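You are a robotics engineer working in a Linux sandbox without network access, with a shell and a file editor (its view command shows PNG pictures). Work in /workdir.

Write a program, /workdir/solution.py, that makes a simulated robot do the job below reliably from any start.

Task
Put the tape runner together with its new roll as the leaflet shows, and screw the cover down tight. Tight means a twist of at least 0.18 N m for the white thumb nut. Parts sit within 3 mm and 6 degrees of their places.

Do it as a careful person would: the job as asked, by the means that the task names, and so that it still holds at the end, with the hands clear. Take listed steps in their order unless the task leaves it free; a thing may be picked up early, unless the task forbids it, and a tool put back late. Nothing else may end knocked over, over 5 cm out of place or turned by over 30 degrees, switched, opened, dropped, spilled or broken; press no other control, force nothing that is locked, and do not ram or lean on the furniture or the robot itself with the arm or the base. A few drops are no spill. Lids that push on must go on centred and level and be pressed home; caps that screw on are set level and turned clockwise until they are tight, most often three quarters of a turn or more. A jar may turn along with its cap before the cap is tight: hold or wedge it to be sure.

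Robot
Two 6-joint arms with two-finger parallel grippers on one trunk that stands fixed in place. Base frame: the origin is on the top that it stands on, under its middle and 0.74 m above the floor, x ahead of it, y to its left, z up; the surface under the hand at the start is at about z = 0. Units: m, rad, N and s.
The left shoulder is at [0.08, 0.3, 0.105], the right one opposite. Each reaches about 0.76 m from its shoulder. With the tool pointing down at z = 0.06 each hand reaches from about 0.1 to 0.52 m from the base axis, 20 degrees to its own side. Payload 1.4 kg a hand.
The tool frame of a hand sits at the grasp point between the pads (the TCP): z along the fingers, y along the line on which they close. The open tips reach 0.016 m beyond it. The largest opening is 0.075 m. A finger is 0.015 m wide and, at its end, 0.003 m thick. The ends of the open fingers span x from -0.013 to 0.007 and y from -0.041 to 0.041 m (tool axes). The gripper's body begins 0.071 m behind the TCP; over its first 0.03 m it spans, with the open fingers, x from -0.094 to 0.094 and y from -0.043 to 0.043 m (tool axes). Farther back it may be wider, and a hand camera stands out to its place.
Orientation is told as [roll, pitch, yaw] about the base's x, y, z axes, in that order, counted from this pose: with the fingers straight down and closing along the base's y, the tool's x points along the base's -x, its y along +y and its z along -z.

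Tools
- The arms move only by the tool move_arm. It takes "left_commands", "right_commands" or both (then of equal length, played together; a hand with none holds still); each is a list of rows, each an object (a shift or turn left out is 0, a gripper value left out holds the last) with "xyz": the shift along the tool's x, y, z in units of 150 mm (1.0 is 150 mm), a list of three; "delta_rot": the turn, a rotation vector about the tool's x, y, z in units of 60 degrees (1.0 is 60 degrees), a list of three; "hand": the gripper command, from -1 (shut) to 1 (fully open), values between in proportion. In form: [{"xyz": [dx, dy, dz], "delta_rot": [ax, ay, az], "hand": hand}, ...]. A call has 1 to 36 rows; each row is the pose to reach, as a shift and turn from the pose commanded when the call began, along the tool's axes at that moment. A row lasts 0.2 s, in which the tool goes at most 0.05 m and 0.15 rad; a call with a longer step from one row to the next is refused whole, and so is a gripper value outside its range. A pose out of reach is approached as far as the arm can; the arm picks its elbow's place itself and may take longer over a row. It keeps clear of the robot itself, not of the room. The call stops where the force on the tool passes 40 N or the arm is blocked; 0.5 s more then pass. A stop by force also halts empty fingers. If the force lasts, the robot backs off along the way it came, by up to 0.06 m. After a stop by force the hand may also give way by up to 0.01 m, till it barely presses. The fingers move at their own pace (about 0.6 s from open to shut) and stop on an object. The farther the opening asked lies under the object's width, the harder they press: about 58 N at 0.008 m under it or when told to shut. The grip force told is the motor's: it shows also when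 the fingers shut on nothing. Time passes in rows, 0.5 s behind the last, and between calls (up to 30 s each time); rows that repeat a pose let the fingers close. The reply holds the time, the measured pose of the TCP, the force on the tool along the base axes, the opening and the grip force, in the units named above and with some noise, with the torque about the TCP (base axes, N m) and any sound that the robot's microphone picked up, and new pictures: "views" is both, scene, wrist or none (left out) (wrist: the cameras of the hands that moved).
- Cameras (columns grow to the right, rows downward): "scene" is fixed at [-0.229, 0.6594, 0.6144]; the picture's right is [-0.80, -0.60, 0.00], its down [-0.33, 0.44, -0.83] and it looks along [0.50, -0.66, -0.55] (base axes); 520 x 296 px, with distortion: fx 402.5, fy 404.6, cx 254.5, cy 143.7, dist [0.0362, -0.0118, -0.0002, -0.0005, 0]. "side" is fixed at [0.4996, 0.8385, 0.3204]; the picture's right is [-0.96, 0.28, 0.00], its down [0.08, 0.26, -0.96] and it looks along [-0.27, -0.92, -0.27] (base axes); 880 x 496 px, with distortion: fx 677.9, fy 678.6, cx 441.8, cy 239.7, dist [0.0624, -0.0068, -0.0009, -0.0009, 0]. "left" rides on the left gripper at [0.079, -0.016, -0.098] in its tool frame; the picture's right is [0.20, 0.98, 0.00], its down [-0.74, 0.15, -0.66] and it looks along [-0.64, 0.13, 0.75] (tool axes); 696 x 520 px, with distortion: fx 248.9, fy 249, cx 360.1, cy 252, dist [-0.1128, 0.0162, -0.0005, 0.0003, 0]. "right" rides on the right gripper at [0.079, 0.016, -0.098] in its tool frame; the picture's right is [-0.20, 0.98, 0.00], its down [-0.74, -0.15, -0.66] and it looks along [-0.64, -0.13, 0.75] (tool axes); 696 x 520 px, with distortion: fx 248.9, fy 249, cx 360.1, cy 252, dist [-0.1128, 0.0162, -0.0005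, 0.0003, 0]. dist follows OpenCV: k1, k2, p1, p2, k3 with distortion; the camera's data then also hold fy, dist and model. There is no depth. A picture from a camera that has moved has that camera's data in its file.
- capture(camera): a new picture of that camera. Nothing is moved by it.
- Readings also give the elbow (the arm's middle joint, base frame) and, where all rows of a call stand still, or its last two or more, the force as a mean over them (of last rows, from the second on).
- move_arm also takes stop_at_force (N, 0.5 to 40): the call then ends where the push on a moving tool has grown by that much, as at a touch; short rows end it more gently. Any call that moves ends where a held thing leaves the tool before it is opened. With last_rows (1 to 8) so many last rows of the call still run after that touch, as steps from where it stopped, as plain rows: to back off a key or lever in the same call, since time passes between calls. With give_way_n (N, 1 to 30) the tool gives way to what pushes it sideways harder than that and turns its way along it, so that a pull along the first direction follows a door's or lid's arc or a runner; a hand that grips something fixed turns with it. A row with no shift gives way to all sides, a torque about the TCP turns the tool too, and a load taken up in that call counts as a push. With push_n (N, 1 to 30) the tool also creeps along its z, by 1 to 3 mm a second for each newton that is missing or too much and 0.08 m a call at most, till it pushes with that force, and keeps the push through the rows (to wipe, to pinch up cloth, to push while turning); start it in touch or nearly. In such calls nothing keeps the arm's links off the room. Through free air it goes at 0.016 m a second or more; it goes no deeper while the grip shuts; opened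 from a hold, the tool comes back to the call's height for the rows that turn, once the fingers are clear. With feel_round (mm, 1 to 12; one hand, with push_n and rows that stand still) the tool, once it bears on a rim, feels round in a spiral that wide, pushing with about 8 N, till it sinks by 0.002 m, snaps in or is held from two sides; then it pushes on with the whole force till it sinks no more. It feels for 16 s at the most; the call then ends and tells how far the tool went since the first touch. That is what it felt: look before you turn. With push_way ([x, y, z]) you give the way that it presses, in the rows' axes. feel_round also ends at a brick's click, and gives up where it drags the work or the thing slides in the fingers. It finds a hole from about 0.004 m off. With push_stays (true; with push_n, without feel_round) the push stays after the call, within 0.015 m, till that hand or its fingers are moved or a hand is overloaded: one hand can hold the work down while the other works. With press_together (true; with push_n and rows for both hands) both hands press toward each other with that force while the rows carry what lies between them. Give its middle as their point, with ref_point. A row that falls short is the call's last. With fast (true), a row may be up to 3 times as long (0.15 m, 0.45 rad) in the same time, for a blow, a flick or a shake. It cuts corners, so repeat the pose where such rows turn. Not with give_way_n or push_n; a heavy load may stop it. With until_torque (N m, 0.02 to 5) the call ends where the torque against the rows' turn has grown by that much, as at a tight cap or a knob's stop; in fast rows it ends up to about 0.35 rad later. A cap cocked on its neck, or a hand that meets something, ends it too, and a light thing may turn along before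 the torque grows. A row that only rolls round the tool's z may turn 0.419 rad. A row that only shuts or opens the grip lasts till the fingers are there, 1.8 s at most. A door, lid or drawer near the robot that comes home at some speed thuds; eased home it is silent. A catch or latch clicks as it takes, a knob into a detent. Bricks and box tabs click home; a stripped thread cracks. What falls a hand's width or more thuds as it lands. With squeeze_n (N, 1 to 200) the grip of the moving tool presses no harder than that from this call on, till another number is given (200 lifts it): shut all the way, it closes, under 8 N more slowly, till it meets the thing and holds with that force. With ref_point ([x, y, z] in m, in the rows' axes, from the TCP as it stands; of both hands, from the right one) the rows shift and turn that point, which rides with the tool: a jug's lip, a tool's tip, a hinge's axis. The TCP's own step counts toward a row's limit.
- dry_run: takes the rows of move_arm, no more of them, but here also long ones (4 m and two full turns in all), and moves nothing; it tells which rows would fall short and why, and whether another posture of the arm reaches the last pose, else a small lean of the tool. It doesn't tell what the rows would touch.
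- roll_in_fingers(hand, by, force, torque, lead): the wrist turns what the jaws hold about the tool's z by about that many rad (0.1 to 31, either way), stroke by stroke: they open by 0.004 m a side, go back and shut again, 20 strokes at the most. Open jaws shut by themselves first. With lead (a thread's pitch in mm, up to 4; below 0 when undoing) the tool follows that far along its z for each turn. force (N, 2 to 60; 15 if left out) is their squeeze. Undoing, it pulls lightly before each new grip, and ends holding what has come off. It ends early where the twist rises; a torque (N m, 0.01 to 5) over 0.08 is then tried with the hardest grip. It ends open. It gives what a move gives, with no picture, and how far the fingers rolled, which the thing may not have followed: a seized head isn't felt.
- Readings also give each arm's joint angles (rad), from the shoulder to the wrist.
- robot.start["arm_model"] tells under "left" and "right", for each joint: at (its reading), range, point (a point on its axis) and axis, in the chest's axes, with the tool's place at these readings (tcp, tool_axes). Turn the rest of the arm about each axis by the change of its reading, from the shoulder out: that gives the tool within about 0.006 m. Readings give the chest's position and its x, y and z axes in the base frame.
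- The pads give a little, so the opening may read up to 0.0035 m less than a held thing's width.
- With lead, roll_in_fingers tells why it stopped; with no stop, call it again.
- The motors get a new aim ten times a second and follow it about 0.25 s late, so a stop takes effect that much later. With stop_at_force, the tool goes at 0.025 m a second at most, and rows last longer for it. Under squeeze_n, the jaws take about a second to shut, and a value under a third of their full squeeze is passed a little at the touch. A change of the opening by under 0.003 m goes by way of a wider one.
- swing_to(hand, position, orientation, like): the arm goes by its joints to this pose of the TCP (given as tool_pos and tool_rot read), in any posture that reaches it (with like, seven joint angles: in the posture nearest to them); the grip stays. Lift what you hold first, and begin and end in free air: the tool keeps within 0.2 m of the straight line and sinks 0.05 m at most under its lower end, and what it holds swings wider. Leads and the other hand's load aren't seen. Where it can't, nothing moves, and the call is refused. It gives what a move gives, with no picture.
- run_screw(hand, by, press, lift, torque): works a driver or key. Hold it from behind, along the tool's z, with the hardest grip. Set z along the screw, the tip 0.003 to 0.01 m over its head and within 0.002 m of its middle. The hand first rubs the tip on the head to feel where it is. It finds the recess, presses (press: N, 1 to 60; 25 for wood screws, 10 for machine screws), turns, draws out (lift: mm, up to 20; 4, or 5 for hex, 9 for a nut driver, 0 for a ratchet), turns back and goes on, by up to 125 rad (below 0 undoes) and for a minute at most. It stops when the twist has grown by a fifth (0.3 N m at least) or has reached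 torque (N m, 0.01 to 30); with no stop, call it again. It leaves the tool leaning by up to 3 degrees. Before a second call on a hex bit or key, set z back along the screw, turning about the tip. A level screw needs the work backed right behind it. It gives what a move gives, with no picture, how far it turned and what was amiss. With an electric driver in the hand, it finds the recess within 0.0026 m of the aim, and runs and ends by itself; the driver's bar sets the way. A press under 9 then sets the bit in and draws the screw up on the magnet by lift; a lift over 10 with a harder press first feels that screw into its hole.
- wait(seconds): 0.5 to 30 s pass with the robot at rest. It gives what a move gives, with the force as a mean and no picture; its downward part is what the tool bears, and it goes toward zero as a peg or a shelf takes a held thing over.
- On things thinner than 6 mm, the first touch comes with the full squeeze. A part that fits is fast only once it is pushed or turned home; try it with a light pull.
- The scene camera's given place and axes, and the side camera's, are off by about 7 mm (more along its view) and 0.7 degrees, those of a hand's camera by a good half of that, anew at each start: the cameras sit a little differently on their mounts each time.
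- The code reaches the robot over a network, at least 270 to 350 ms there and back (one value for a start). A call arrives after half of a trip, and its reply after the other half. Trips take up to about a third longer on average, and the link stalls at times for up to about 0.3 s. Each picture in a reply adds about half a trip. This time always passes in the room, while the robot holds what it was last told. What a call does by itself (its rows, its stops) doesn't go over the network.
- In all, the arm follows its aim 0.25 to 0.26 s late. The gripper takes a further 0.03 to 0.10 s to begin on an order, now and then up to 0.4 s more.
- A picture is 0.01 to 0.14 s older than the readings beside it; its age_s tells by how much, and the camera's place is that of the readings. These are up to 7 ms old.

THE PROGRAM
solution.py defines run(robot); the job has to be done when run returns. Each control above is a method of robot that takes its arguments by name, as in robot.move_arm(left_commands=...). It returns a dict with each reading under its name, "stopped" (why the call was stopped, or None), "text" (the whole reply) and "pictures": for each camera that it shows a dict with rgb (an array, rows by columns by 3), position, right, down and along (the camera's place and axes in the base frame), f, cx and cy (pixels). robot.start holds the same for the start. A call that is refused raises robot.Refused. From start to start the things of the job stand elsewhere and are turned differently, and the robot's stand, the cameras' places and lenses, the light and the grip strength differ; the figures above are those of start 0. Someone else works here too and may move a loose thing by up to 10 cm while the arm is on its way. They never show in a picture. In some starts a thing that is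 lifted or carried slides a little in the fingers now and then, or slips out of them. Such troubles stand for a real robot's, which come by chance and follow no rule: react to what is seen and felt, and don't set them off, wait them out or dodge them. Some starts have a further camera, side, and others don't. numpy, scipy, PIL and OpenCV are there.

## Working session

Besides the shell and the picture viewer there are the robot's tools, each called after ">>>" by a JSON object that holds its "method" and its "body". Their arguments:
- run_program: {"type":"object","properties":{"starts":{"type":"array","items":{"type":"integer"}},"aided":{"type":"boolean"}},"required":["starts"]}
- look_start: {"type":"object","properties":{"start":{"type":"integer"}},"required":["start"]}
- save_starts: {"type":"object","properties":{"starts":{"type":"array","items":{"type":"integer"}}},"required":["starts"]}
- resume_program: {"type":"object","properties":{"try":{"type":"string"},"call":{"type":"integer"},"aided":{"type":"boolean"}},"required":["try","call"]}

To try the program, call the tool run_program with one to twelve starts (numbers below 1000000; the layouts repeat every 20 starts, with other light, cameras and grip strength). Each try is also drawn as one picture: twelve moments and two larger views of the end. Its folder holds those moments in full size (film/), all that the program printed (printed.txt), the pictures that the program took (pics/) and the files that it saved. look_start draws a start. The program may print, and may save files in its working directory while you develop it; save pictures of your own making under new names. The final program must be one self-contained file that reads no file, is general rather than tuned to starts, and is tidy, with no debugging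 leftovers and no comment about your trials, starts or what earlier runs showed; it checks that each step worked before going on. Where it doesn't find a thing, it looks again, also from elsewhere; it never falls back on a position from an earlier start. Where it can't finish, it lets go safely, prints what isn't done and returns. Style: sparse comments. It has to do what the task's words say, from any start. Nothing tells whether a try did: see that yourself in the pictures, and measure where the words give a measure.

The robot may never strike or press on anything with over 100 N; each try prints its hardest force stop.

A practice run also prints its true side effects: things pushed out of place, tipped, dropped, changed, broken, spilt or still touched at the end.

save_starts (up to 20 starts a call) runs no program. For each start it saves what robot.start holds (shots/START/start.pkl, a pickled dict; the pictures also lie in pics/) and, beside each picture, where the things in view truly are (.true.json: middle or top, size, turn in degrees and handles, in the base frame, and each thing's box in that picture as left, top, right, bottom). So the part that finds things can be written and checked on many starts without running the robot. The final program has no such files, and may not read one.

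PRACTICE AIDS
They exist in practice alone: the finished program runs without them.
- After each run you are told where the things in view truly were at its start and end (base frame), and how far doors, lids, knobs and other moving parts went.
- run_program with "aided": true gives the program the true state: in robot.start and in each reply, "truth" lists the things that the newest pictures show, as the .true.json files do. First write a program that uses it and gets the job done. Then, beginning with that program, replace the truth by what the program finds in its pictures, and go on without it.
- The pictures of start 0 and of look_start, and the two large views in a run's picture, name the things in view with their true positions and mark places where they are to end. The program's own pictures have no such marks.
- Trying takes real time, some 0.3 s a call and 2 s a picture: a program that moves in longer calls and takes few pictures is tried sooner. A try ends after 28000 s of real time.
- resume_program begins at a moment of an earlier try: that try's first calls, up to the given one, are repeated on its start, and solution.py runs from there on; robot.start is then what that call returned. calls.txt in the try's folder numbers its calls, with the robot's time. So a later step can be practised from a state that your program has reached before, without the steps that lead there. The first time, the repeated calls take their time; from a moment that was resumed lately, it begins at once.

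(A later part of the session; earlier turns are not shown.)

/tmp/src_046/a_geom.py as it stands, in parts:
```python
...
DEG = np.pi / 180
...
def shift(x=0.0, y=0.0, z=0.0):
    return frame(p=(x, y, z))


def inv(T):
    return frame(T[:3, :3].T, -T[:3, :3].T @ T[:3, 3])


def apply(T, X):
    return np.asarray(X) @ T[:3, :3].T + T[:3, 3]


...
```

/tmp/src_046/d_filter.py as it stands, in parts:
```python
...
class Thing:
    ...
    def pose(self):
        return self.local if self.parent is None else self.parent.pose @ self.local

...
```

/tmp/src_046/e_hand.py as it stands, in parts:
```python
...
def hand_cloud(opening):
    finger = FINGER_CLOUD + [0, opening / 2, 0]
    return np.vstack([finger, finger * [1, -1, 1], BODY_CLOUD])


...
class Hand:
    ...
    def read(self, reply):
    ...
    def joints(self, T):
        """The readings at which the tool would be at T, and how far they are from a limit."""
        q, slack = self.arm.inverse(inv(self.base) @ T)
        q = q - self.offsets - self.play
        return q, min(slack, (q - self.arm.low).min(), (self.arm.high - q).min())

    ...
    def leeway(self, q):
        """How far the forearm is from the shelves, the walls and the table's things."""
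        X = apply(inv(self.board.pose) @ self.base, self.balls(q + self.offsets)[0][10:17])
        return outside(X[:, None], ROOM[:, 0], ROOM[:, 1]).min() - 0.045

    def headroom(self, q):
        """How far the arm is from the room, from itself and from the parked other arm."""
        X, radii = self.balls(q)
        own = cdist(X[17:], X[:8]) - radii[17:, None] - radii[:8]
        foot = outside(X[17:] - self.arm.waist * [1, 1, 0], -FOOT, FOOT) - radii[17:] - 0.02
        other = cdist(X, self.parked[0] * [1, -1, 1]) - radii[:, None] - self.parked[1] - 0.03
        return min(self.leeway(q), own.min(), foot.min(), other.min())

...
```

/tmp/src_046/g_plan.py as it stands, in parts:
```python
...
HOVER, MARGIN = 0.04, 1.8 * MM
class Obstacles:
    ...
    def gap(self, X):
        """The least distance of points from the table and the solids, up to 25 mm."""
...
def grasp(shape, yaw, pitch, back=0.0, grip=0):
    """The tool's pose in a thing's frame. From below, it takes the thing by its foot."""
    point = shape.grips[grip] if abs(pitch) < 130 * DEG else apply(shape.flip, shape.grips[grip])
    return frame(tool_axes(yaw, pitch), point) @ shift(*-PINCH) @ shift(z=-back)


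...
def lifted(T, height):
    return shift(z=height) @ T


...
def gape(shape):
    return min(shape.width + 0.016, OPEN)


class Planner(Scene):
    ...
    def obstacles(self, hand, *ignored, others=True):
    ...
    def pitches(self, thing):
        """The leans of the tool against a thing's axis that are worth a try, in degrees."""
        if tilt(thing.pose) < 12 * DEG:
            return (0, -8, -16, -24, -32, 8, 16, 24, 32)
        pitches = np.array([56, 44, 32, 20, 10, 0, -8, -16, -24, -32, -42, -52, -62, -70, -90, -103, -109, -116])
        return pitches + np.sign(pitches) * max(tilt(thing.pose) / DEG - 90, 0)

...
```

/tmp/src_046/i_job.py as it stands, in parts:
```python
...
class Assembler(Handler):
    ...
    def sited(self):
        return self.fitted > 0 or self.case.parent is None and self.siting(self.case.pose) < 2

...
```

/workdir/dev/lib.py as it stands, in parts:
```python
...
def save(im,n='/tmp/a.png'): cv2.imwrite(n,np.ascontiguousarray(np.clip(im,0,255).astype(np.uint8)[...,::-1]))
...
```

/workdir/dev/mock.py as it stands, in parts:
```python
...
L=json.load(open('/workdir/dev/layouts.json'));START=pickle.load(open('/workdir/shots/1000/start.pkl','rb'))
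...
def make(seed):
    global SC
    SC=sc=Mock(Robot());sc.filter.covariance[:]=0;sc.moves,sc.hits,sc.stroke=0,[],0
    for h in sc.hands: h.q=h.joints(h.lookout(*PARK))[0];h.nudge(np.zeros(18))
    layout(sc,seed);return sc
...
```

```bash
cd /workdir; cat > dev/sheet.py <<'E'
import sys
from PIL import Image, ImageDraw
run,names=sys.argv[1],sys.argv[2:]
import glob
W,H=464,346;n=len(names);c=min(4,n)
im=Image.new("RGB",(W*c,H*((n+c-1)//c)))
for i,k in enumerate(names):
    t=Image.open(glob.glob(f"/workdir/runs/{run}/pics/{k}_*.png")[0]).convert("RGB").resize((W,H))
    ImageDraw.Draw(t).text((5,5),k,fill="yellow");im.paste(t,((i%c)*W,(i//c)*H))
im.save("/tmp/a.png")
E
python dev/sheet.py 046_start244 014 019 023 025 028 033 040 048 055 063 070 078; grep -n "def runner_case" -A32 src/b_shapes.py
```

```text
226:def runner_case():
227-    plate, rim = prism(OUTLINE, 0, PLATE), prism(teardrop(40.7, (118, 14.4)), PLATE, 9)
228-    pins = [np.vstack([prism(ring(3, (x, y), 16), PLATE, top - 1.25), prism(ring(1.75, (x, y), 16), top)])
229-            for x, y, top in PINS.values()]
230-    return Shape([plate, rim] + pins,
231-                 [Edge(plate, leaving(purple)), Edge(rim, leaving(purple))]
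232-                 + [Edge(pin, steel_edge, steel_edge, telling=2, above=12) for pin in pins],
233-                 prism(OUTLINE, 0, 6), purple, [(*PINS[pin][:2], 19) for pin in ("drive", "post", "guide", "nose")], 6)
234-
235-
236-def runner_cover(top=31, front=119.4, side=17.4, bar0=40, bar1=90, bar=7, bar_top=45, hole=3.7, soft=3.0):
237-    walls = prism(teardrop(43.9, (front, side)), 0, top)
238-    lid = prism(OUTLINE, top - 3, top)
239-    ball = [soft * unit(v) for v in box(*[(-1, 0, 1)] * 3)]
240-    core = box((bar0 + soft, bar1 - soft), (soft - bar, bar - soft), (top + soft, bar_top - soft))
241-    handle = (core[:, None] + ball).reshape(-1, 3)
242-    return Shape([walls, lid, handle],
243-                 [Edge(walls, leaving(purple)), Edge(lid, leaving(purple)),
244-                  Edge(handle, white_edge, entering(purple), telling=2, slop=0.2),
245-                  Edge(cylinder(hole, top), inner=darker, telling=0, facing=1)],
246-                 prism(OUTLINE, 0, top), purple, ((bar0 + bar1) / 2, 0, top + 9), 2 * bar)
247-
248-
249-def project_board():
250-    outline = [(145, 300), (-145, 300), (-145, -300), (145, -300)]
251-    return Shape([prism(outline, 0, 8)], [Rim(prism(outline, level), leaving(wood)) for level in (0, 8)],
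252-                 prism(outline, 8), wood, noise=0.6)
```

View /tmp/a.png

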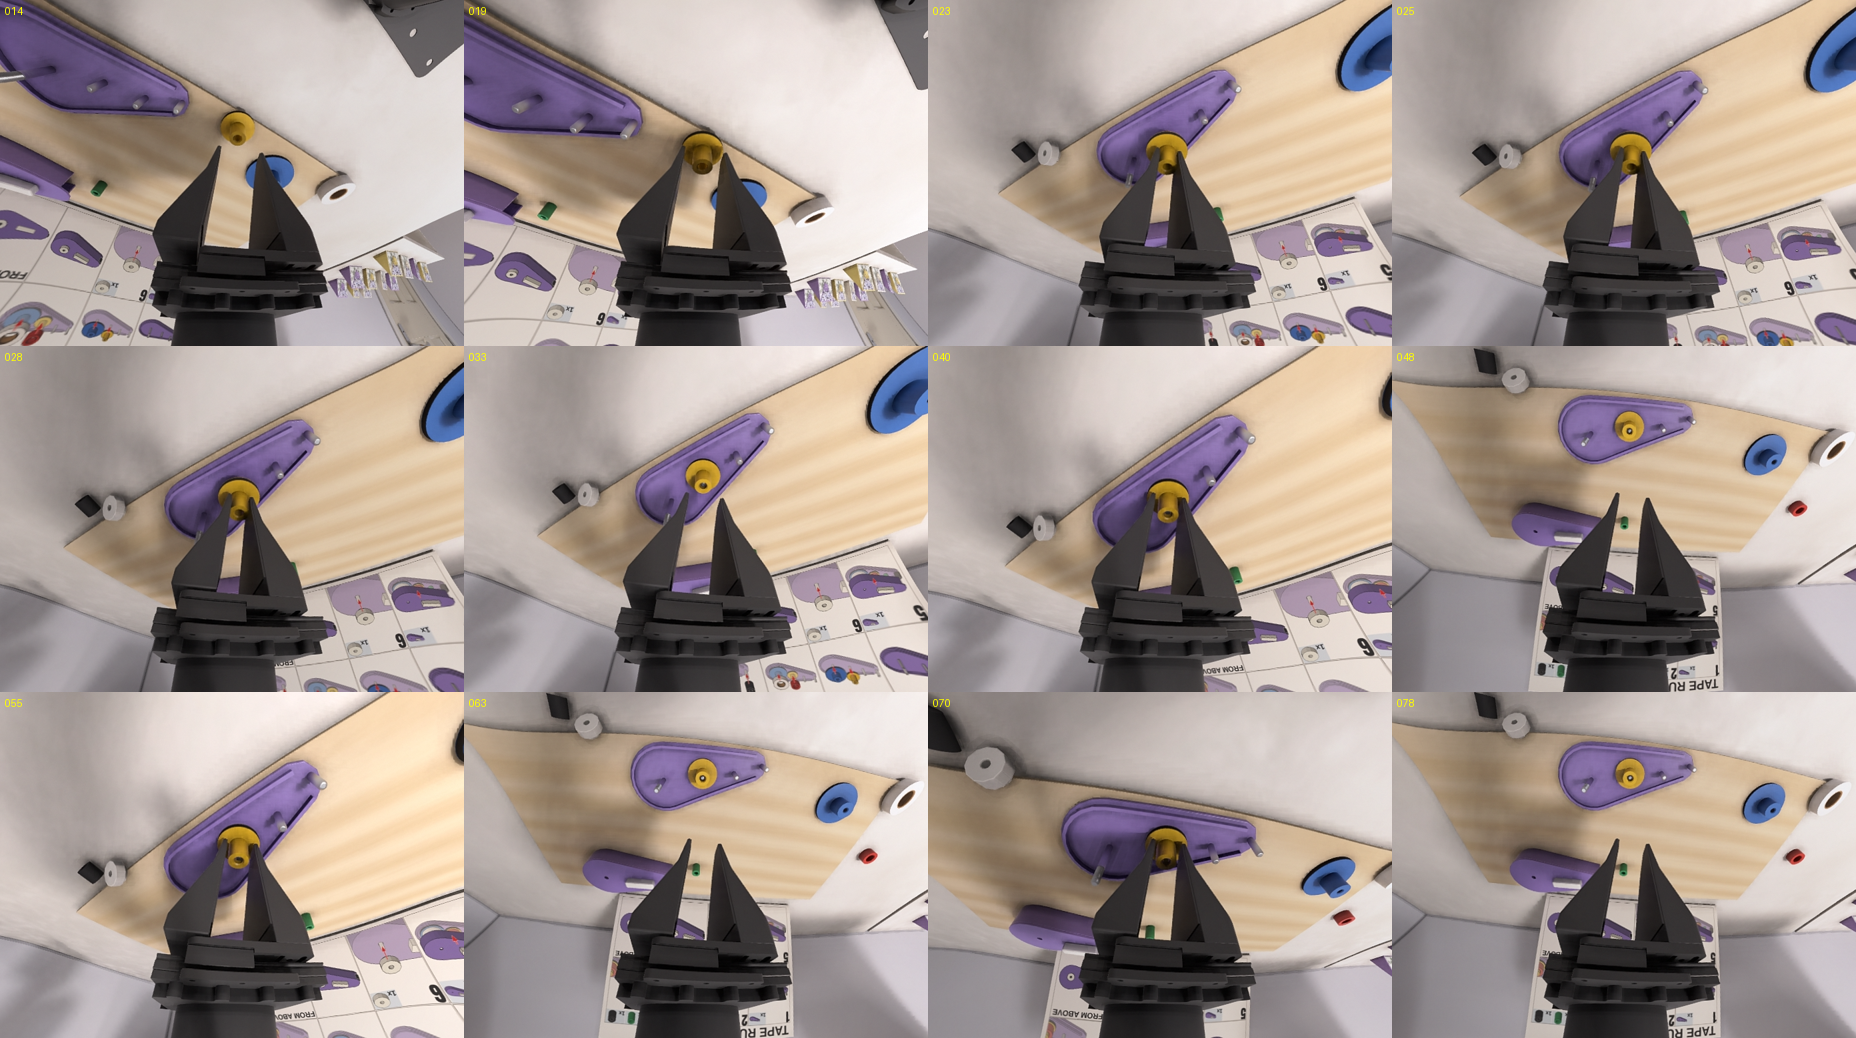

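```bash
cd /workdir; export OMP_NUM_THREADS=1; sed -i 's/return self.fitted > 0 or self.case.parent is None and self.siting/return self.fitted + self.fittings > 0 or self.case.parent is None and self.siting/' src/i_job.py; grep -n "def sited" -A2 src/i_job.py; cat dev/lib.py | head -30; cat dev/ed.py
for s in 65 223 245; do python dev/mock.py $s $((s+1)) v | cut -c1-200; cp /tmp/a.png /tmp/m$s.png; done; python - <<'E'
from PIL import Image
ims=[Image.open(f'/tmp/m{s}.png') for s in (65,223,245)]
w,h=ims[0].size
o=Image.new('RGB',(w*3,h))
for i,m in enumerate(ims): o.paste(m,(i*w,0))
o.resize((w*3*6//10,h*6//10)).save('/tmp/a.png')
E
```

```text
269:    def sited(self):
270-        return self.fitted + self.fittings > 0 or self.case.parent is None and self.siting(self.case.pose) < 2
271-
import glob,pickle,os
for _f in sorted(glob.glob('/workdir/src/[a-y]_*.py')): exec(compile(open(_f).read(),_f,'exec'))
def load(run,start=None):
    return pickle.load(open(glob.glob(f'/workdir/runs/{run:03d}_start{"*" if start is None else start}/log.pkl')[0],'rb'))
def save(im,n='/tmp/a.png'): cv2.imwrite(n,np.ascontiguousarray(np.clip(im,0,255).astype(np.uint8)[...,::-1]))
def zoom(a,s): return cv2.resize(a,None,fx=s,fy=s,interpolation=cv2.INTER_CUBIC)
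def tile(ims,n):
    h=max(i.shape[0] for i in ims);w=max(i.shape[1] for i in ims)
    ims=[np.pad(i,((0,h-i.shape[0]),(0,w-i.shape[1]),(0,0))) for i in ims]
    while len(ims)%n: ims.append(ims[0]*0)
    return np.vstack([np.hstack(ims[i:i+n]) for i in range(0,len(ims),n)])
def crop(v,traces,size=300,label='',pad=8,raw=False):
    p=np.vstack([t.uv for t in traces]);c=(p.min(0)+p.max(0))/2;r=(p.max(0)-p.min(0)).max()/2+pad;s=size/2/r
    M=np.array([[-s,0,size/2+s*c[0]],[0,-s,size/2+s*c[1]]])
    im=np.clip(cv2.warpAffine(v.image,M,(size,size),flags=cv2.INTER_CUBIC),0,255).astype(np.uint8)
    for t in [] if raw else traces:
        off,w=v.find_edges(t.uv,t.normal,1.5,t.rule)
        for u,o,ww in zip(t.uv,off,w):
            cv2.circle(im,tuple(((M@np.r_[u,1])*16).astype(int)),16,((0,255,0) if t.telling else (0,255,255)) if ww>0 and abs(o)<.6 else (255,0,0),-1,cv2.LINE_AA,4)
    cv2.putText(im,label,(2,12),0,.42,(0,0,0),3);cv2.putText(im,label,(2,12),0,.42,(255,255,255));return im
def pic(p):
    if not isinstance(p['rgb'],bytes): return p
    im=cv2.imdecode(np.frombuffer(p['rgb'],np.uint8),1);return {**p,'rgb':im[...,::-1].copy() if p.get('bgr') else im}
class Stub:
    def __init__(s,start): s.start=start
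NAMES={'cover':'runner cover','case':'runner case','large wheel':'large','small wheel':'small','tape roll':'new tape','spool':'red','guide roller':'green','nose roller':'black','thumb nut':'nut','board':'board'}
def tru(truth,name):
    t=[x for x in truth if NAMES[name] in x['name']];return t[0] if t else None
def overlay(sc,hand,view,things=None,s=1):
    im=np.clip(zoom(view.image,s),0,255).astype(np.uint8)
def edit(f,*pairs):
    s=open('/workdir/src/'+f).read()
    for a,b in zip(pairs[::2],pairs[1::2]):
        assert a in s,(f,a)
        s=s.replace(a,b)
    open('/workdir/src/'+f,'w').write(s)
def between(f,a,b,new):
    s=open('/workdir/src/'+f).read();i=s.index(a);j=s.index(b,i) if b else len(s)
    open('/workdir/src/'+f,'w').write(s[:i]+new+s[j:])
65 FAIL 5 moves 6 stroke 0 cpu 16 [(-19, 'recover', 'attempt'), (-19, 'recover', 'attempt'), (-19, 'recover', 'attempt'), (-19, 'recover', 'attempt')] ['no clear way for the right hand.'] 8 
  put case [310.  60.  32.] left
  put small wheel [315.  55.  26.] left
  put large wheel [277.  88.  26.] left
  put spool [315.  55.  25.] left
  put tape roll [277.  88.  25.] left
  put guide roller [342.  26.  23.] left
Setback: no clear way for the right hand.
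Setback: no clear way for the right hand.
Setback: no clear way for the right hand.
Setback: no clear way for the right hand.
Setback: no clear way for the right hand.
Setback: no clear way for the right hand.
Setback: no clear way for the right hand.
Setback: no clear way for the right hand.

223 FAIL 4 moves 10 stroke 0 cpu 56 [] ['there is too little room.'] 8 
  put case [295.   0.  32.] left
  put small wheel [291.   6.  26.] left
  put large wheel [317. -38.  26.] left
  put spool [291.   6.  25.] left
  put tape roll [317. -38.  25.] left
  put nose roller [ 385. -225.   18.] right
  put cover [ 385. -150.   31.] right
  put thumb nut [ 335. -275.   15.] right
  put thumb nut [360. 150.  15.] right
  put cover [160. -50.  23.] right
Setback: there is too little room.
Setback: there is too little room.
Setback: there is too little room.
Setback: there is too little room.
Setback: there is too little room.
Setback: there is too little room.
Setback: there is too little room.
Setback: there is too little room.

245 FAIL 6 moves 8 stroke 0 cpu 37 [] ['there is too little room.'] 8 
  put case [280. -20.  32.] left
  put small wheel [279. -13.  26.] left
  put large wheel [288. -63.  26.] left
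  put spool [279. -13.  25.] left
  put tape roll [288. -63.  25.] left
  put guide roller [277.  27.  23.] left
  put nose roller [360. 250.  20.] left
  put nose roller [266.  60.  23.] left
Setback: there is too little room.
Setback: there is too little room.
Setback: there is too little room.
Setback: there is too little room.
Setback: there is too little room.
Setback: there is too little room.
Setback: there is too little room.
Setback: there is too little room.
```

View /tmp/a.png

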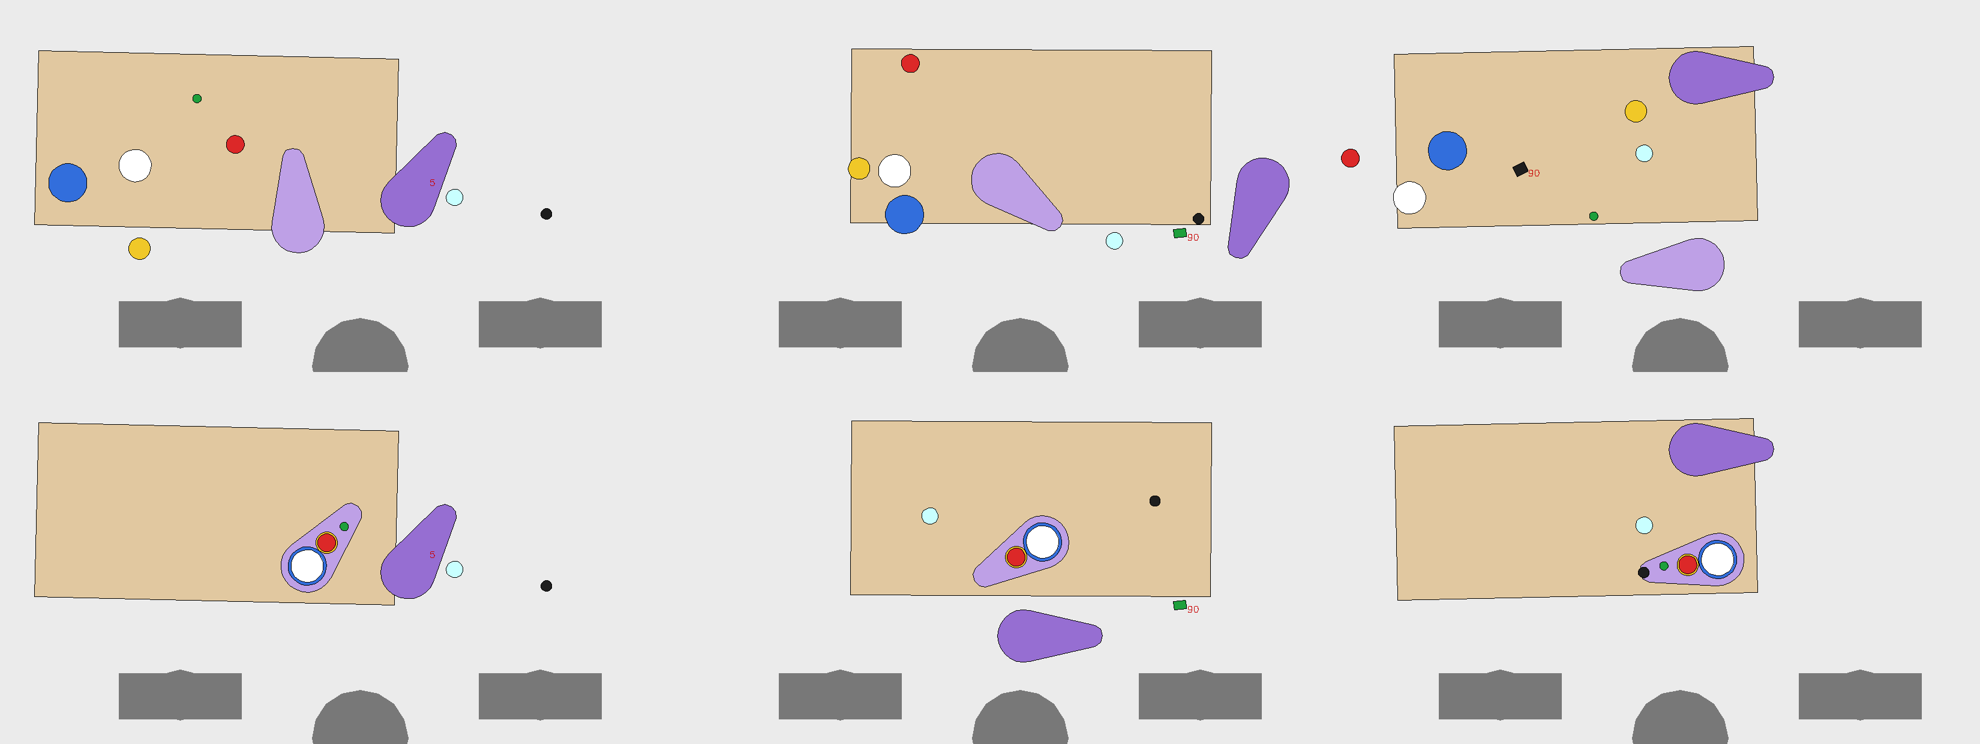

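```bash
cd /workdir; export OMP_NUM_THREADS=1; pkill -f dev/mock.py; cat > /tmp/d1.py <<'E'
import sys
src=open('/workdir/dev/mock.py').read().split("if __name__")[0]
exec(src)
print('boards',sorted((round(l['board']['centre'][1],3),round(l['board']['centre'][0],3)) for l in L.values()))
print('covers',sorted((round(l['cover']['centre'][0]-l['board']['centre'][0],3),round(l['cover']['centre'][1]-l['board']['centre'][1],3)) for l in L.values()))
sc=make(65);print('board',sc.board.pose[:3,3]*1000)
h=sc.hands[1];X=apply(h.pose,hand_cloud(h.opening));print('park y range',X[:,1].min()*1000,'in board',apply(inv(sc.board.pose),X)[:,1].min()*1000,'leeway',h.leeway(h.q)*1000)
sc=make(245);print('board',sc.board.pose[:3,3]*1000,'cover',sc.cover.middle*1000, apply(sc.cover.pose,sc.cover.shape.grips)*1000)
h=sc.hands[1];t=sc.cover;ob=sc.obstacles(h,t,others=False);cl=hand_cloud(gape(t.shape))
for pitch in sc.pitches(t):
  for yaw in (0,np.pi):
    T=t.pose@grasp(t.shape,yaw,pitch*DEG)
    print(pitch,round(yaw),[(round(h.joints(U)[1],2),round(h.leeway(h.joints(U)[0])*1000),round(h.headroom(h.joints(U)[0])*1000),round(ob.gap(apply(U,cl))*1000)) for U in (T,lifted(T,.025),T@shift(z=-HOVER))])
E
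python /tmp/d1.py
```

```text
boards [(-0.06, 0.32), (-0.042, 0.312), (-0.01, 0.37), (-0.01, 0.37), (-0.01, 0.37), (-0.01, 0.37), (0.0, 0.375), (0.014, 0.37), (0.019, 0.321), (0.024, 0.322), (0.036, 0.362), (0.04, 0.32), (0.04, 0.37), (0.088, 0.363), (0.09, 0.37), (0.09, 0.37), (0.13, 0.372), (0.14, 0.37), (0.14, 0.37), (0.214, 0.363)]
covers [(-0.06, -0.347), (-0.042, -0.265), (-0.011, -0.34), (0.01, -0.275), (0.031, -0.239), (0.046, -0.236), (0.047, -0.217), (0.049, -0.172), (0.057, -0.094), (0.062, -0.236), (0.064, -0.257), (0.074, -0.112), (0.075, -0.155), (0.075, -0.111), (0.075, -0.111), (0.075, -0.111), (0.075, -0.111), (0.075, -0.111), (0.076, -0.074), (0.096, -0.08)]
board [363.8 238.8   0. ]
park y range -418.1355833197336 in board -659.0581825064752 leeway -11.291113335036476
board [371.1 173.8   0. ] cover [470.7 -69.2  30.5] [[470.8 -90.8  48. ]]
0 0 [(np.float64(0.11), -8, -8, 25), (np.float64(0.11), -15, -15, 25), (np.float64(0.07), -15, -15, 25)]
0 3 [(np.float64(0.07), 57, 57, 25), (np.float64(-0.08), 54, 54, 25), (np.float64(-0.26), 54, 54, 25)]
-8 0 [(np.float64(0.05), 10, 10, 25), (np.float64(-0.0), 6, 6, 25), (np.float64(-0.09), 10, 10, 25)]
-8 3 [(np.float64(0.21), 35, 35, 25), (np.float64(0.09), 32, 32, 25), (np.float64(0.03), 28, 28, 25)]
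-16 0 [(np.float64(-0.05), 29, 29, 25), (np.float64(-0.18), 26, 26, 25), (np.float64(-0.41), 36, 36, 25)]
-16 3 [(np.float64(0.32), 17, 17, 25), (np.float64(0.22), 14, 14, 25), (np.float64(0.17), 4, 4, 25)]
-24 0 [(np.float64(-0.26), 55, 55, 25), (np.float64(-0.45), 51, 51, 25), (np.float64(-0.47), 62, 62, 25)]
-24 3 [(np.float64(0.42), -4, -4, 25), (np.float64(0.34), -10, -10, 25), (np.float64(0.29), -25, -25, 25)]
-32 0 [(np.float64(-0.48), 81, 81, 25), (np.float64(-0.52), 73, 73, 25), (np.float64(-0.54), 86, 86, 25)]
-32 3 [(np.float64(0.51), -13, -13, 25), (np.float64(0.44), -29, -29, 25), (np.float64(0.39), -32, -32, 25)]
8 0 [(np.float64(0.15), -15, -15, 25), (np.float64(0.15), -38, -38, 25), (np.float64(0.17), -42, -42, 25)]
8 3 [(np.float64(-0.16), 81, 81, 25), (np.float64(-0.29), 76, 76, 25), (np.float64(-0.31), 77, 77, 25)]
16 0 [(np.float64(0.2), -4, -4, 25), (np.float64(0.2), -29, -29, 25), (np.float64(0.22), -40, -40, 25)]
16 3 [(np.float64(-0.3), 102, 102, 25), (np.float64(-0.34), 96, 96, 25), (np.float64(-0.36), 100, 100, 25)]
24 0 [(np.float64(0.23), 10, 10, 25), (np.float64(0.23), -15, -15, 25), (np.float64(0.28), -26, -26, 25)]
24 3 [(np.float64(-0.36), 81, 81, 25), (np.float64(-0.4), 102, 102, 25), (np.float64(-0.42), 108, 108, 25)]
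32 0 [(np.float64(0.27), 27, 27, 25), (np.float64(0.27), 2, 2, 25), (np.float64(0.32), -7, -7, 25)]
32 3 [(np.float64(-0.42), 58, 58, 25), (np.float64(-0.47), 79, 79, 25), (np.float64(-0.53), 83, 83, 25)]
```

```bash
cd /workdir; python dev/sheet.py 046_start250 179 185 193 195 200 202 204 206 217 219 226 230 232 234 245 248 250 252 255 257
```

```text
(no output)
```

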